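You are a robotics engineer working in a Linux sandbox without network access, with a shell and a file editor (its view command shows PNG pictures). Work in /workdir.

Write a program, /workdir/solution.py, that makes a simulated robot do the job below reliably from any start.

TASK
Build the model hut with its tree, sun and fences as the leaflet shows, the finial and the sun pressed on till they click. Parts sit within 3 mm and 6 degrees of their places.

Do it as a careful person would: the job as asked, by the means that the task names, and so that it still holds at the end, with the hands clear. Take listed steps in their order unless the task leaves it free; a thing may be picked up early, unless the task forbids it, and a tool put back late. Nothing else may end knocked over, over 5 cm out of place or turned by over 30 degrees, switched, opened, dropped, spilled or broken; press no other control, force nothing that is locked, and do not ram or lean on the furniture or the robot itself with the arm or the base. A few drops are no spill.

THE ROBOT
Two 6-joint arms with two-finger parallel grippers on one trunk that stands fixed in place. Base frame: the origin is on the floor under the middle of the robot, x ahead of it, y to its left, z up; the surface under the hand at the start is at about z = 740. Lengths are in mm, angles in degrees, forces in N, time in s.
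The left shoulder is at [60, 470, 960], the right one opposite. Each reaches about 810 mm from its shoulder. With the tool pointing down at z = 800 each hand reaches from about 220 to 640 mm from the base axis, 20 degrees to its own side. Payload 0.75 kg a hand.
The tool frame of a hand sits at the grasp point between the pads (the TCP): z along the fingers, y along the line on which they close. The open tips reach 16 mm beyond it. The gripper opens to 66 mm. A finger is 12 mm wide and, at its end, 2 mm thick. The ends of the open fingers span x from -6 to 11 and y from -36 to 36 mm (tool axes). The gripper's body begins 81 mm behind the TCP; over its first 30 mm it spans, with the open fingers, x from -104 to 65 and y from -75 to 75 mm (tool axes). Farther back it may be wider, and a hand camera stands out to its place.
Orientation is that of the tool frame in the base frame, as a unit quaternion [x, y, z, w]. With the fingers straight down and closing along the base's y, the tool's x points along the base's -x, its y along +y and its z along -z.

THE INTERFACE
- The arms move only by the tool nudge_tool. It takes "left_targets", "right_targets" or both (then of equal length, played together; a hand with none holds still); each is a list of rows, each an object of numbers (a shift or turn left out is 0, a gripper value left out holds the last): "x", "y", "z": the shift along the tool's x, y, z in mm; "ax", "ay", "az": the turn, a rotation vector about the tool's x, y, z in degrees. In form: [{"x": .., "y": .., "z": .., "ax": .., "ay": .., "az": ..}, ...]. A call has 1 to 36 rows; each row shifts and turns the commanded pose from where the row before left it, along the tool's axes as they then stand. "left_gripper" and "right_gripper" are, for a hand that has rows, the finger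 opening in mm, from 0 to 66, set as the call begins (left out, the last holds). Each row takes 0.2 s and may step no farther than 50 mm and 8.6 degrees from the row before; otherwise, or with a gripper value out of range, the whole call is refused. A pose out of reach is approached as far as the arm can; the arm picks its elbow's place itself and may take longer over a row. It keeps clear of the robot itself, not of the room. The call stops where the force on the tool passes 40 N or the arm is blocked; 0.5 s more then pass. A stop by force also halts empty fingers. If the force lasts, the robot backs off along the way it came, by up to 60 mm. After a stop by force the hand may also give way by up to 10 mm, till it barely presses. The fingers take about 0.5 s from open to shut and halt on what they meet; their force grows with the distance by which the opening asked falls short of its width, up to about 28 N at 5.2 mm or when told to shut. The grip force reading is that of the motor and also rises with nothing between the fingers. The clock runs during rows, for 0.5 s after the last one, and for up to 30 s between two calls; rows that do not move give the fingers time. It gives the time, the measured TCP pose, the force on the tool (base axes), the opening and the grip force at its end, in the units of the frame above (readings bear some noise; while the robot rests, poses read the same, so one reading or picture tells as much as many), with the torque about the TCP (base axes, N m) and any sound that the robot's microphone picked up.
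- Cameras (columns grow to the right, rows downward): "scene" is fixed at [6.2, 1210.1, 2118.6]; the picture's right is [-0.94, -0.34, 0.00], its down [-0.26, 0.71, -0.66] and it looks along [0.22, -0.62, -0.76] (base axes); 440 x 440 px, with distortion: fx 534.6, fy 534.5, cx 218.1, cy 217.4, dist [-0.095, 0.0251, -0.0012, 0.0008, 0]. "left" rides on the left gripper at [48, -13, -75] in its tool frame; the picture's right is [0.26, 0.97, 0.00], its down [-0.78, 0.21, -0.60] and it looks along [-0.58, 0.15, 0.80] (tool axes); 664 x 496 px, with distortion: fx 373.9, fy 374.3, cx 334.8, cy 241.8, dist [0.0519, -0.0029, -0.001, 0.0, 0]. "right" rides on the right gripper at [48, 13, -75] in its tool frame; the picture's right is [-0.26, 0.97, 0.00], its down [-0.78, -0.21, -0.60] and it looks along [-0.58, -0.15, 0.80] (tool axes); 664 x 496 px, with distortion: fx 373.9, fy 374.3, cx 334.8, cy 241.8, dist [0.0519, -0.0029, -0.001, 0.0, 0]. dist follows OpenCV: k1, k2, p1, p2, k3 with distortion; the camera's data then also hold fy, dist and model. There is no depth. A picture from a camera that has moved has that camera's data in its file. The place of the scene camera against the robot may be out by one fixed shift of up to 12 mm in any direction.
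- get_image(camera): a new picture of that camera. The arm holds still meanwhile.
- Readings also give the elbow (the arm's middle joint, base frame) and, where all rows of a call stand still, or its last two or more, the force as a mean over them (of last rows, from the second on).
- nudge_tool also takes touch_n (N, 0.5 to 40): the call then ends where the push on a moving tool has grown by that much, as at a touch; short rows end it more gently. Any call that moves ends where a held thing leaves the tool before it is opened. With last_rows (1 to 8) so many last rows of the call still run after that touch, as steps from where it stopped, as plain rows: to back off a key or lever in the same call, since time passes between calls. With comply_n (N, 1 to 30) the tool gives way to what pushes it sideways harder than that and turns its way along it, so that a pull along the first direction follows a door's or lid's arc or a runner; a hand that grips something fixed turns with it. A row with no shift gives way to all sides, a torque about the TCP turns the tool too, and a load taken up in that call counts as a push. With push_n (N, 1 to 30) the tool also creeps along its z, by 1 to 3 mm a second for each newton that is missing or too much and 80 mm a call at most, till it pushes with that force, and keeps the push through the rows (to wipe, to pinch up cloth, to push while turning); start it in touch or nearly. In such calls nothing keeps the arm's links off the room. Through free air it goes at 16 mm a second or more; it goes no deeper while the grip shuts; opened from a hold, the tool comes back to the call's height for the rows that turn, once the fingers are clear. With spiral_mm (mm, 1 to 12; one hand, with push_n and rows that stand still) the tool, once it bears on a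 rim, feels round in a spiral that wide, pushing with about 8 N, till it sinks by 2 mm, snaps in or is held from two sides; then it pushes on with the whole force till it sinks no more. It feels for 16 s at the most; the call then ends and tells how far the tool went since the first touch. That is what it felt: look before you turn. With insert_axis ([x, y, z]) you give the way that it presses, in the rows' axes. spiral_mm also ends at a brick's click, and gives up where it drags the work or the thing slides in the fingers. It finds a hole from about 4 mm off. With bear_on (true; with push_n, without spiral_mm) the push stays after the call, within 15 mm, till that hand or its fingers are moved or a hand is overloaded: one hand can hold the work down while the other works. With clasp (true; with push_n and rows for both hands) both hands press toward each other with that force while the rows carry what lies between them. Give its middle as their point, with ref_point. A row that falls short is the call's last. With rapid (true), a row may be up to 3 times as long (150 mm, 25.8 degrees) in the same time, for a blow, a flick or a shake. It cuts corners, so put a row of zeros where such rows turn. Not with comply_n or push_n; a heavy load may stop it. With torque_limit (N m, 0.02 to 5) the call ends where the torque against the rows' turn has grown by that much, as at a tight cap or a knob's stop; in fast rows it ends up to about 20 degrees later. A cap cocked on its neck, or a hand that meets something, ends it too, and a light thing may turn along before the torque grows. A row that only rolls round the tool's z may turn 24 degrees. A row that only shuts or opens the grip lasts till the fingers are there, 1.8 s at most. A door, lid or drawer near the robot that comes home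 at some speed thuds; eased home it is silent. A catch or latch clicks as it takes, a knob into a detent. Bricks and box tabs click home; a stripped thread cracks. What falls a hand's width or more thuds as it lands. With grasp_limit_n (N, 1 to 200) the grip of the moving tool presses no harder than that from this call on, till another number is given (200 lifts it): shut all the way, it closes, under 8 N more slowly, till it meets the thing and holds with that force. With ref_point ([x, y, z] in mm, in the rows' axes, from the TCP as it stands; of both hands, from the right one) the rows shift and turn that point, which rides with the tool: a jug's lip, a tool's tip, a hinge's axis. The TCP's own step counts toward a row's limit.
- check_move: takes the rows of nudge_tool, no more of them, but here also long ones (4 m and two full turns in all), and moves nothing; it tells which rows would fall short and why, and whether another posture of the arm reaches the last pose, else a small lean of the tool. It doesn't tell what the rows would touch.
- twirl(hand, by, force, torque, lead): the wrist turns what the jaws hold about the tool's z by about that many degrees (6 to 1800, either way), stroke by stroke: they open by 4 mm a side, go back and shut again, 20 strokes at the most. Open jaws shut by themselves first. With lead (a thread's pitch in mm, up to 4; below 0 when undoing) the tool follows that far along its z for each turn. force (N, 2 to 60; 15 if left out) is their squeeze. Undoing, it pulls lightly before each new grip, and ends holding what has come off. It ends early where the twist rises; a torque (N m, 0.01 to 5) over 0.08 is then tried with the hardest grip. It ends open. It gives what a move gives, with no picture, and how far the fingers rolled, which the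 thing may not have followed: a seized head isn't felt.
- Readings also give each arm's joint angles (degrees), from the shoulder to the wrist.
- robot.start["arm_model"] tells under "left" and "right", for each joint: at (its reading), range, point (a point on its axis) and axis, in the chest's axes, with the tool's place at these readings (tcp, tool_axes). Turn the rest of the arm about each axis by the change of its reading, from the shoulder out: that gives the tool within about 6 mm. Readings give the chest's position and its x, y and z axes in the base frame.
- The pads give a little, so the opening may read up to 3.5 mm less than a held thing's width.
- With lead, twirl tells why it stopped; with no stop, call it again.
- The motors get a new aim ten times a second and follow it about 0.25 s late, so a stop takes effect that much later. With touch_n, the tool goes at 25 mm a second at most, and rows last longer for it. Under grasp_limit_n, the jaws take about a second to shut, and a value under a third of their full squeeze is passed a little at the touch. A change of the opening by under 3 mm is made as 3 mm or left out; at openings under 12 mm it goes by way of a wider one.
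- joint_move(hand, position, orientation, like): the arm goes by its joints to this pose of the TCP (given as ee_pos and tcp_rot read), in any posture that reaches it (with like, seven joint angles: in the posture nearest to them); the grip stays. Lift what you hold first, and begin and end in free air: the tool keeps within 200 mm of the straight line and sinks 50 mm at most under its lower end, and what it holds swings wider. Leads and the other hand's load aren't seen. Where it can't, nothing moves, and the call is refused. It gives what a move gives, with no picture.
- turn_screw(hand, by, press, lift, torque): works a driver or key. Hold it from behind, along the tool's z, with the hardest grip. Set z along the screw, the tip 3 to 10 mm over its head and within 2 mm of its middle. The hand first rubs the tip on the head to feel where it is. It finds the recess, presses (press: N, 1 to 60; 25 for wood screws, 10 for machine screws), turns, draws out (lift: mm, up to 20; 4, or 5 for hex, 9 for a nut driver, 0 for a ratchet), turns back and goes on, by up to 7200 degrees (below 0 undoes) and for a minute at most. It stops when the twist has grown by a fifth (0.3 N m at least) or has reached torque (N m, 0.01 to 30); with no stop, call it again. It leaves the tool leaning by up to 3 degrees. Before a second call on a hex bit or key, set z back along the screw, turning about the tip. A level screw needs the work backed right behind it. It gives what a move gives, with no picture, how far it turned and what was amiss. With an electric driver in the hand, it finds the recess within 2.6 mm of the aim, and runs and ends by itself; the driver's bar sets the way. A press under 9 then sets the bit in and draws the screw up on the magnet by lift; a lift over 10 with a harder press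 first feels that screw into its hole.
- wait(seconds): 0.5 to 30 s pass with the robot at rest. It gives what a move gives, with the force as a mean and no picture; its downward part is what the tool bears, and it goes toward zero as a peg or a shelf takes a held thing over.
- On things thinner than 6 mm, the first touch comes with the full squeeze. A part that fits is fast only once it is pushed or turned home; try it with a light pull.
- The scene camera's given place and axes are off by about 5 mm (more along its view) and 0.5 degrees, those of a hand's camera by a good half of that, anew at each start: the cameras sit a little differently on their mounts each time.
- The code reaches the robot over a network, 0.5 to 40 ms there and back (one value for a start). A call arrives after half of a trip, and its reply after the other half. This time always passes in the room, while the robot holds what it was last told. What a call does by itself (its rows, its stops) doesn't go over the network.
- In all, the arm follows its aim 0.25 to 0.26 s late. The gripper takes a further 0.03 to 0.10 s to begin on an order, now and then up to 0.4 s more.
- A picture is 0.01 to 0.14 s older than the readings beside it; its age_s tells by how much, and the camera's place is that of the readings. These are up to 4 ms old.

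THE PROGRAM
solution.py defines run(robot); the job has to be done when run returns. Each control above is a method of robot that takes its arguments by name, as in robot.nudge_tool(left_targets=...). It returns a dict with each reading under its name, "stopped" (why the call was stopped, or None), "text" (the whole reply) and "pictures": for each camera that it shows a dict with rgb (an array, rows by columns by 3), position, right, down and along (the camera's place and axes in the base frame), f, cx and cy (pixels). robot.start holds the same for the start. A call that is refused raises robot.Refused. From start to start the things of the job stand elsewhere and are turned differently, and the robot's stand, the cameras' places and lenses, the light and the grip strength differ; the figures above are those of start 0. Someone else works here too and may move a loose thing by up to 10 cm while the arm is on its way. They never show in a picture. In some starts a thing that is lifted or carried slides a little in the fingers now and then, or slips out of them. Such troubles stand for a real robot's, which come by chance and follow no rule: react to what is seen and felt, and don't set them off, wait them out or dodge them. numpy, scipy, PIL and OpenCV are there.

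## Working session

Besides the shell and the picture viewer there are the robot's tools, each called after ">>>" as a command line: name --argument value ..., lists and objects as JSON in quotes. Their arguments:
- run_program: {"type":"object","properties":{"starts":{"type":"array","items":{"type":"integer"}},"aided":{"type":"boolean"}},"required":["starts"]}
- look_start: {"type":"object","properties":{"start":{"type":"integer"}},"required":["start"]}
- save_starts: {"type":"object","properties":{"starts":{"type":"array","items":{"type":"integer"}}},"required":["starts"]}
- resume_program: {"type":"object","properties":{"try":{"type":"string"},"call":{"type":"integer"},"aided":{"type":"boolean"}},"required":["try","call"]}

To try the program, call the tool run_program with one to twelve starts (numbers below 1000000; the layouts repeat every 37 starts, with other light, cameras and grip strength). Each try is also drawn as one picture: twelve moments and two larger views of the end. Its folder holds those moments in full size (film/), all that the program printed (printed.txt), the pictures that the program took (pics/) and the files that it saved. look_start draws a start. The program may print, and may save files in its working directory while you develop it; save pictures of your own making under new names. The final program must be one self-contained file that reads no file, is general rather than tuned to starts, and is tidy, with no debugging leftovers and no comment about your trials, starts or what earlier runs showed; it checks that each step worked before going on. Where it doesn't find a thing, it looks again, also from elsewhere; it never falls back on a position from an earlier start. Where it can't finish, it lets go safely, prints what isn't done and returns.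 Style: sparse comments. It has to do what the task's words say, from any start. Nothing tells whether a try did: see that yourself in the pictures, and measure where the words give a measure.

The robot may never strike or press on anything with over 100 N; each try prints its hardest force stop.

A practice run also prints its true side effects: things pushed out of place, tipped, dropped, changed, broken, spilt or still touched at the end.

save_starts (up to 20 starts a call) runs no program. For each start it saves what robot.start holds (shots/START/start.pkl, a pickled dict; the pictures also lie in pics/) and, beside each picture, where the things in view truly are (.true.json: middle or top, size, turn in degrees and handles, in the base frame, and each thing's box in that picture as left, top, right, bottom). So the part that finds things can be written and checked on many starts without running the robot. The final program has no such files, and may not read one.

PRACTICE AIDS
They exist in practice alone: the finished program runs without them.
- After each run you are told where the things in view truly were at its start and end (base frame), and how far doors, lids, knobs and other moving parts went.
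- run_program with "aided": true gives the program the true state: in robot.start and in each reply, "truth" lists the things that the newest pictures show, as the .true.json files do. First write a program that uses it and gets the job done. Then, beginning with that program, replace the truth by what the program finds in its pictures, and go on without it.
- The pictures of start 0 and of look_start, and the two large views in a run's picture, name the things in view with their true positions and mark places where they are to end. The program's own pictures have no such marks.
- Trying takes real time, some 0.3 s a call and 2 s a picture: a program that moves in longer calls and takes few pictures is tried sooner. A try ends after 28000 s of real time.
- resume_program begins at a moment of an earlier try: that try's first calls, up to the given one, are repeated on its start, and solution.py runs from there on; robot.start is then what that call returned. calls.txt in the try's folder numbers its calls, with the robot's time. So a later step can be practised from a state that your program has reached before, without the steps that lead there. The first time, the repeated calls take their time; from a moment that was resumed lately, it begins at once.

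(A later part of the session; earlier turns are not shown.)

View /workdir/v/a.png

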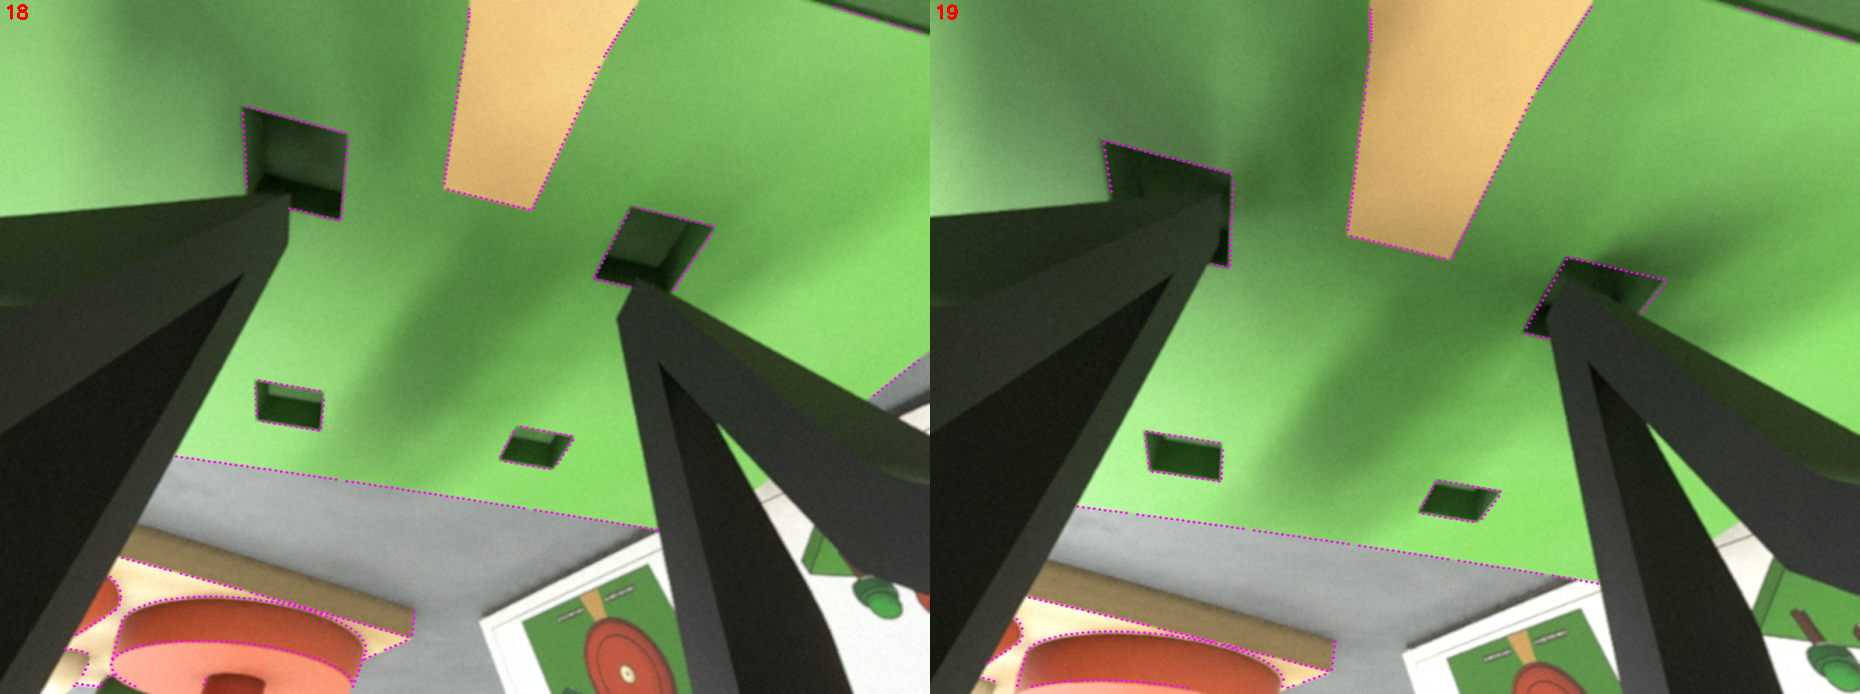

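```bash
cd /workdir && wc -l src/*.py && cat src/a_geom.py src/b_parts.py
```

```text
   234 src/a_geom.py
   133 src/b_parts.py
   249 src/c_arm.py
   408 src/d_vision.py
   153 src/d_weigh.py
   186 src/e_plan.py
   153 src/e_site.py
   124 src/f_look.py
   124 src/g_hand.py
   186 src/h_mate.py
    30 src/i_job.py
    14 src/t_all.py
    27 src/t_exp.py
    41 src/t_ins.py
    32 src/t_insp.py
    17 src/t_micro.py
     9 src/t_res.py
    33 src/t_survey.py
    91 src/z_debug.py
  2244 total
"""Builds the model hut. Lengths in mm, angles in degrees, poses as 4 x 4 matrices."""
import itertools
import math

import cv2
import numpy as np
from scipy.spatial import ConvexHull, cKDTree

DEG = math.pi / 180
EYE = np.eye(4)
UP = np.array([0.0, 0.0, 1.0])
DOWN = np.diag([-1.0, 1.0, -1.0])
TABLE = 740.0


class Trouble(Exception):
    pass


# ---------------------------------------------------------------- geometry

def rot(v):
    return cv2.Rodrigues(np.asarray(v, float) * DEG)[0]


def rotvec(R):
    return cv2.Rodrigues(np.ascontiguousarray(R))[0].ravel() / DEG


def rx(a):
    return rot((a, 0, 0))


def ry(a):
    return rot((0, a, 0))


def rz(a):
    return rot((0, 0, a))


def frame(p=(0, 0, 0), R=None):
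    T = EYE.copy()
    T[:3, 3] = p
    if R is not None:
        T[:3, :3] = R
    return T


def turn(R):
    return frame(R=R)


def inv(T):
    return frame(-T[:3, :3].T @ T[:3, 3], T[:3, :3].T)


def twist(v):
    return frame(v[:3], rot(v[3:]))


def untwist(T):
    return np.r_[T[:3, 3], rotvec(T[:3, :3])]


def carry(T, P):
    return np.asarray(P, float) @ T[:3, :3].T + T[:3, 3]


def raised(T, dz):
    return frame((0, 0, dz)) @ T


def blend(A, B, w):
    return A @ twist(w * untwist(inv(A) @ B))


def adjoint(T):
    x, y, z = T[:3, 3] * DEG
    A = np.zeros((6, 6))
    A[:3, :3] = A[3:, 3:] = T[:3, :3]
    A[:3, 3:] = np.array([[0, -z, y], [z, 0, -x], [-y, x, 0]]) @ T[:3, :3]
    return A


def norm(v):
    return np.linalg.norm(v, axis=-1)


def unit(v):
    return v / (np.linalg.norm(v, axis=-1, keepdims=True) + 1e-12)


def angle(a, b):
    return math.acos(np.clip(unit(a) @ unit(b), -1, 1)) / DEG


def heading(v):
    return math.atan2(v[1], v[0]) / DEG


def wrap(a):
    return (a + 180) % 360 - 180


def swing(a, b):
    """The shortest rotation that takes direction a to direction b."""
    axis = np.cross(a, b)
    if norm(axis) < 1e-6:
        axis = np.cross(a, (0.6, 0.8, 0.01))
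    return rot(unit(axis) * angle(a, b))


def rect(w, h, x=0, y=0):
    return np.array([[-w, -h], [w, -h], [w, h], [-w, h]]) / 2 + (x, y)


def span(x0, x1, y0, y1):
    return rect(x1 - x0, y1 - y0, (x0 + x1) / 2, (y0 + y1) / 2)


def circle(r, x=0, y=0, n=40):
    a = np.arange(n) * 2 * np.pi / n
    return np.c_[np.cos(a), np.sin(a)] * r + (x, y)


def level(poly, z):
    return np.c_[poly, np.full(len(poly), z)]


SMOOTH, CREASE, RIM = 0, 1, 2


class Shape:
    """Edges to look for in pictures, and convex blocks that hide and obstruct."""

    def __init__(self, colour, bevel=0.0):
        self.colour, self.bevel = colour, bevel
        self.edges = np.zeros((0, 14))
        self.blocks, self.corners = [], []
        self.cloud = np.zeros((0, 4))

    def add(self, A, B, N1, N2, kind, painted=True, T=EYE):
        n = len(A)
        N1, N2 = (np.broadcast_to(N, (n, 3)) @ T[:3, :3].T for N in (N1, N2))
        A, B = carry(T, A), carry(T, B)
        cuts = np.ceil(norm(B - A) / 40).astype(int)
        i = np.repeat(np.arange(n), cuts)
        k = np.arange(len(i)) - np.repeat(np.cumsum(cuts) - cuts, cuts)
        step = (B - A)[i] / cuts[i, None]
        start = A[i] + k[:, None] * step
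        rows = np.c_[start, start + step, N1[i], N2[i], np.broadcast_to(kind, n)[i], np.full(len(i), painted)]
        self.edges = np.vstack([self.edges, rows])
        return self

    def block(self, P):
        planes = np.unique(ConvexHull(P).equations.round(4), axis=0)
        middle = (P.min(0) + P.max(0)) / 2
        self.blocks.append((planes, middle, norm(P - middle).max()))
        self.corners.append(np.unique(P.round(2), axis=0))
        self.points = np.vstack(self.corners)
        self.middle = (self.points.min(0) + self.points.max(0)) / 2
        self.radius = norm(self.points - self.middle).max()
        grid = np.stack(np.meshgrid(*[np.linspace(a, b, int((b - a) / 14) + 2) for a, b in zip(P.min(0), P.max(0))]), -1).reshape(-1, 3)
        inside = (grid @ planes[:, :3].T + planes[:, 3]).max(1) < 0.1
        self.cloud = np.vstack([self.cloud, level(np.vstack([self.corners[-1], grid[inside]]), 0)])
        return self

    def outline(self, poly, z, up=1, hole=False, painted=True, T=EYE):
        A = level(poly, z)
        B = np.roll(A, -1, 0)
        side = unit(np.cross(B - A, -UP if hole else UP))
        return self.add(A, B, up * UP, side, RIM if hole else CREASE, painted, T)

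    def prism(self, poly, z0, z1, bottom=True, top=True, solid=True, T=EYE):
        if top:
            self.outline(poly, z1, T=T)
        if bottom:
            self.outline(poly, z0, -1, T=T)
        A, B = level(poly, z1), level(poly, z0)
        side = unit(np.cross(np.roll(A, -1, 0) - A, UP))
        before = np.roll(side, 1, 0)
        convex = np.cross(before, side)[:, 2] > 0
        self.add(A[convex], B[convex], before[convex], side[convex], CREASE, T=T)
        return self.block(carry(T, np.r_[A, B])) if solid else self

    def plate(self, outlines, pieces, thickness=6):
        """An upright plate; openings run clockwise, and the convex pieces make up its bulk."""
        upright = turn(rx(90))
        for poly in outlines:
            self.prism(np.array(poly, float), -thickness / 2, thickness / 2, solid=False, T=upright)
        for poly in pieces:
            self.block(carry(upright, np.r_[level(poly, -thickness / 2), level(poly, thickness / 2)]))
        return self

    def lathe(self, profile, sharp=(), painted=True):
        profile = np.array(profile, float)
        n = 96 if profile[:, 0].max() > 40 else 48
        ring = circle(1, n=n)
        between = unit(ring + np.roll(ring, -1, 0))
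        V = np.array([level(ring * r, z) for r, z in profile])
        slope = unit(np.diff(profile, axis=0))
        N = np.array([level(between * dz, -dr) for dr, dz in slope])
        for k in range(len(slope)):
            if abs(slope[k, 1]) > 1e-6:
                self.add(V[k], V[k + 1], N[k], np.roll(N[k], 1, 0), SMOOTH, painted)
            if k:
                self.add(V[k], np.roll(V[k], -1, 0), N[k], N[k - 1], CREASE if k in sharp else SMOOTH, painted)
        return self.block(V[:, ::n // 24].reshape(-1, 3))

    def hides(self, eye, P):
        out = np.zeros(len(P), bool)
        length = norm(P - eye)
        D = (P - eye) / length[:, None]
        for planes, middle, radius in self.blocks:
            t = D @ (middle - eye)
            i = np.flatnonzero(((middle - eye) @ (middle - eye) - t * t < radius ** 2) & (t - radius < length))
            if len(i):
                rate = D[i] @ planes[:, :3].T
                t = -(planes[:, :3] @ eye + planes[:, 3] + 0.3) / np.where(np.abs(rate) < 1e-9, 1e-9, rate)
                enter, leave = np.where(rate < 0, t, -1e9).max(1), np.where(rate >= 0, t, 1e9).min(1)
                out[i] |= (enter < leave) & (enter < length[i] - 1) & (leave > 0)
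        return out

    def distance(self, balls, within=40):
        """Least gap between the shape and balls given as rows of x, y, z, radius."""
        least = within
        for planes, middle, radius in self.blocks:
            near = balls[norm(balls[:, :3] - middle) - balls[:, 3] < radius + least]
            if len(near):
                least = min(least, ((near[:, :3] @ planes[:, :3].T + planes[:, 3]).max(1) - near[:, 3]).min())
        return least


# ---------------------------------------------------------------- the kit

HUT = np.array([-22.0, 18.0])
POLE_AT, TREE_AT = (-128, 72), (108, 40)


def cap(r, z0, z1, n=6):
    centre = (z1 ** 2 - r ** 2 - z0 ** 2) / (2 * (z1 - z0))
    radius = math.hypot(r, z0 - centre)
    a = np.linspace(math.asin((z0 - centre) / radius), np.pi / 2, n)
    return list(np.c_[radius * np.cos(a), centre + radius * np.sin(a)])


def peg(r, z0, z1, bevel=1.0):
    return [(r, z0), (r, z1 - bevel), (r - bevel, z1), (0, z1)]


def lawn_shape():
    shape = Shape('lawn').prism(rect(300, 200), -26, 0, bottom=False)
    for a in (-1, 1):
        for b in (-1, 1):
            shape.outline(rect(20.8, 20.8, *(HUT + (42 * a, 42 * b))), 0, hole=True)
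        shape.outline(rect(62.8, 6.8, HUT[0] + 56 * a, -80), 0, hole=True)
    shape.outline(circle(6.4, *POLE_AT), 0, hole=True).outline(circle(9.4, *TREE_AT), 0, hole=True)
    path = np.array([(21.3, -98.2), (12.7, -60.3), (10.3, -27.9)])
    return shape.outline(np.r_[path, path[::-1] * (-1, 1)] + (HUT[0], 0), 0.2)


def post_shape():
    h, g, d = 10, 3.6, 4.9
    outline = [(-h, -h), (-g, -h), (-g, -d), (g, -d), (g, -h), (h, -h), (h, -g), (d, -g), (d, g), (h, g), (h, h), (-h, h)]
    return Shape('brown', 0.4).prism(np.array(outline), 12, 82, bottom=False).prism(rect(2 * h, 2 * h), 0, 12, top=False)


def wall_shape(half=0, sill=0, lintel=0, w=36.4, h=69.3, t=6, bevel=1.0):
    outlines, pieces = [span(-w, w, 0, h)], [span(-w, w, lintel, h)]
    if half:
        pieces += [span(-w, -half, 0, h), span(half, w, 0, h)]
        opening = span(-half, half, sill, lintel)[[0, 3, 2, 1]]
        if sill:
            outlines.append(opening)
            pieces.append(span(-w, w, 0, sill))
        else:
            outlines = [np.r_[opening, outlines[0][[1, 2, 3, 0]]]]
    return Shape('yellow', bevel).plate(outlines, pieces, t)


def fence_shape():
    pickets = [np.array([(5.5, 14), (5.5, 39.5), (0, 45), (-5.5, 39.5), (-5.5, 14)]) + (x, 0) for x in (25.5, 8.5, -8.5, -25.5)]
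    outline = np.vstack([[(-31, 0), (31, 0)], np.vstack(pickets)[1:-1]])
    return Shape('white', 0.3).plate([outline], pickets + [span(-31, 31, 0, 14), span(-31, 31, 29, 34)])


def turned(colour, profile, sharp=(), bore=0):
    shape = Shape(colour).lathe(profile, sharp)
    return shape.outline(circle(bore), 0, -1, hole=True) if bore else shape


class Kind:
    """turns: how many ways round it looks the same (0 for all); holds: height, direction and width of each grip;
    seen: the support that a picture must give it; hollow: only its hole tells which way up it lies."""

    def __init__(self, name, shape, turns, holds=(), seen=0.55, hollow=False):
        self.name, self.shape, self.turns, self.holds, self.seen, self.hollow = name, shape, turns, holds, seen, hollow
        self.spins = [turn(rz(a)) for a in range(0, 360, 360 // turns if turns else 15)]


LEAFLET = Shape('white').block(np.vstack([level(rect(200, 440, 98), 0), level(rect(50, 440, 173), 262)]))
WALL_HOLDS = [(52, 0, 6), (60, 0, 6)]
LAWN = Kind('lawn', lawn_shape(), 1, seen=0.72)
TRAY = Kind('tray', Shape('wood').prism(rect(300, 250), -18, 0, bottom=False), 2)
POST = Kind('post', post_shape(), 1, [(z, a, 20) for z in (50, 62, 72) for a in (0, 90, 180, 270)])
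PLAIN_WALL = Kind('plain wall', wall_shape(), 2, WALL_HOLDS)
DOOR_WALL = Kind('door wall', wall_shape(12, 0, 41.5), 2, WALL_HOLDS[1:])
WINDOW_WALL = Kind('window wall', wall_shape(13.2, 20.6, 48.2), 2, WALL_HOLDS[1:])
FENCE = Kind('fence', fence_shape(), 2, [(30, 0, 6, x) for x in (-8.5, 8.5)] + [(35, 0, 6, x) for x in (-25.5, 25.5)] + [(31, 90, 62)])
LARGE_ROOF = Kind('large roof', turned('red', [(0, 0), (76, 0), (71.4, 20.5), (0, 20.5)], (1, 2)).lathe(peg(18.4, 20.5, 36.5), (2,))
                  .lathe([(0, -7.5), (38.5, -7.5), (38.5, 0)], (1,)),
                  0, [(34.5, 0, 37)])
MEDIUM_ROOF = Kind('medium roof', turned('red', [(0, 0), (70.1, 0), (70.6, 1.3), (52.4, 22.8), (0, 22.8)], (1, 3), 18.7)
                   .lathe(peg(11.65, 22.8, 37.1), (2,)), 0, [(35, 0, 23)])
SMALL_ROOF = Kind('small roof', turned('red', [(0, 0), (51.2, 0), (51.5, 1), (47.1, 5), (40.5, 10), (32.3, 14), (23, 17), (10, 19.5), (0, 20)], (1,), 12.4)
                  .lathe(peg(6.2, 19.5, 34.9), (2,)), 0, [(33, 0, 12)])
FINIAL = Kind('finial', turned('cream', [(0, 0), (10.8, 0), (12, 0.9), (12, 13.9), (7.6, 22), (0, 27)], (1,), 6.7),
              0, [(15, 0, 24)], hollow=True)
POLE = Kind('pole', turned('blue', [(0, 0), (5.4, 0), (6, 0.6), (6, 139), (0, 139)], (3,)).lathe(peg(3.5, 139, 151), painted=False),
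            0, [(70, 0, 12), (95, 0, 12), (120, 0, 12)])
TRUNK = Kind('trunk', turned('brown', [(0, 0), (8.4, 0), (9, 0.6), (9, 74.2), (0, 74.2)], (3,)).lathe(peg(5, 74.2, 111), painted=False),
             0, [(55, 0, 18), (65, 0, 18)])
LARGE_CROWN = Kind('large crown', turned('leaf', [(0, 0), (19, 0), (26.4, 2), (27.8, 8), (27.8, 14), (26.7, 20.7), (5.8, 22), (0, 22)], (5,), 5.3)
                   .outline(circle(5.3), 22, hole=True), 0, [(14, 0, 55)])
SMALL_CROWN = Kind('small crown', turned('leaf', [(0, 0), (17, 0), (20, 1.7), (21, 4.5), (21, 13.5), (17.2, 21.7), (8.1, 26.6), (0, 27.3)], (), 5.35),
                   0, [(13, 0, 42)], hollow=True)
SUN = Kind('sun', turned('orange', [(0, 0)] + cap(10.5, 0, 30.3, 14), (1,), 3.9), 0, [(13.3, 0, 34)], hollow=True)

# Where the kit's trays keep each part: kind, tray, place on the tray, yaw.
PACKING = ([(POST, 'left', (-108, y, -10), 0) for y in (-84, -28, 28, 84)]
           + [(PLAIN_WALL, 'left', (105, y, -10), 90) for y in (-55, 55)]
           + [(DOOR_WALL, 'left', (30, 55, -10), 90), (WINDOW_WALL, 'left', (30, -55, -10), 90)]
           + [(FENCE, 'left', (-42, y, -10), 90) for y in (-55, 55)]
           + [(POLE, 'left', (67.5, 0, -12), 0), (SUN, 'left', (-4, 0, 0), 0),
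              (LARGE_ROOF, 'right', (74.6, 46.6, 0), 0), (MEDIUM_ROOF, 'right', (-79.9, 54.6, 0), 0),
              (SMALL_ROOF, 'right', (-97.4, -73.4, 0), 0), (FINIAL, 'right', (-7.6, -51.7, 0), 0),
              (TRUNK, 'right', (-7.6, -99.9, -12), 0), (LARGE_CROWN, 'right', (50.5, -87.9, 0), 0),
              (SMALL_CROWN, 'right', (110, -88, 0), 0)])




class Seat:
    """A part's place on the lawn. depth: how far it slides in; on: the seats that carry it;
    half and tilt: the half size of the face that goes first, and how to tip it along x and y so that one corner leads."""

    def __init__(self, kind, at, z, yaw, depth, half, tilt, on=()):
        self.kind, self.T, self.depth, self.on = kind, frame((*at, z), rz(yaw)), depth, on
        self.half, self.tilt = np.broadcast_to(half, 2), np.broadcast_to(tilt, 2)
        self.over_peg = len(on) == 1
        self.clicks = kind in (FINIAL, SUN)


# In the order of the leaflet's steps.
SEATS = ([Seat(POST, HUT + at, -12, yaw, 12, 10, 7) for at, yaw in (((-42, 42), 0), ((42, 42), -90), ((-42, -42), 90), ((42, -42), 180))]
         + [Seat(kind, HUT + at, 0, yaw, 70, (36.4, 3), (3.5, 0), on) for kind, at, yaw, on in (
             (PLAIN_WALL, (0, 42), 0, (0, 1)), (PLAIN_WALL, (-42, 0), 90, (0, 2)),
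             (DOOR_WALL, (0, -42), 0, (2, 3)), (WINDOW_WALL, (42, 0), 90, (1, 3)))]
         + [Seat(LARGE_ROOF, HUT, 70, 0, 6.8, 38.5, 0, (4, 5, 6, 7)),
            Seat(MEDIUM_ROOF, HUT, 90.5, 0, 16, 18.4, 0, (8,)),
            Seat(SMALL_ROOF, HUT, 113.3, 0, 14.3, 11.7, 0, (9,)),
            Seat(FINIAL, HUT, 133.3, 0, 14.9, 6.2, 0, (10,)),
            Seat(POLE, POLE_AT, -12, 0, 12, 6, 10), Seat(TRUNK, TREE_AT, -12, 0, 12, 9, 9),
            Seat(LARGE_CROWN, TREE_AT, 62.2, 0, 36.8, 5, 0, (13,)), Seat(SMALL_CROWN, TREE_AT, 84.2, 0, 14.8, 5, 0, (13,)),
            Seat(SUN, POLE_AT, 127, 0, 12, 3.5, 0, (12,))]
         + [Seat(FENCE, (HUT[0] + x, -80), -10, 0, 10, (31, 3), (2.5, 12)) for x in (56, -56)])
```

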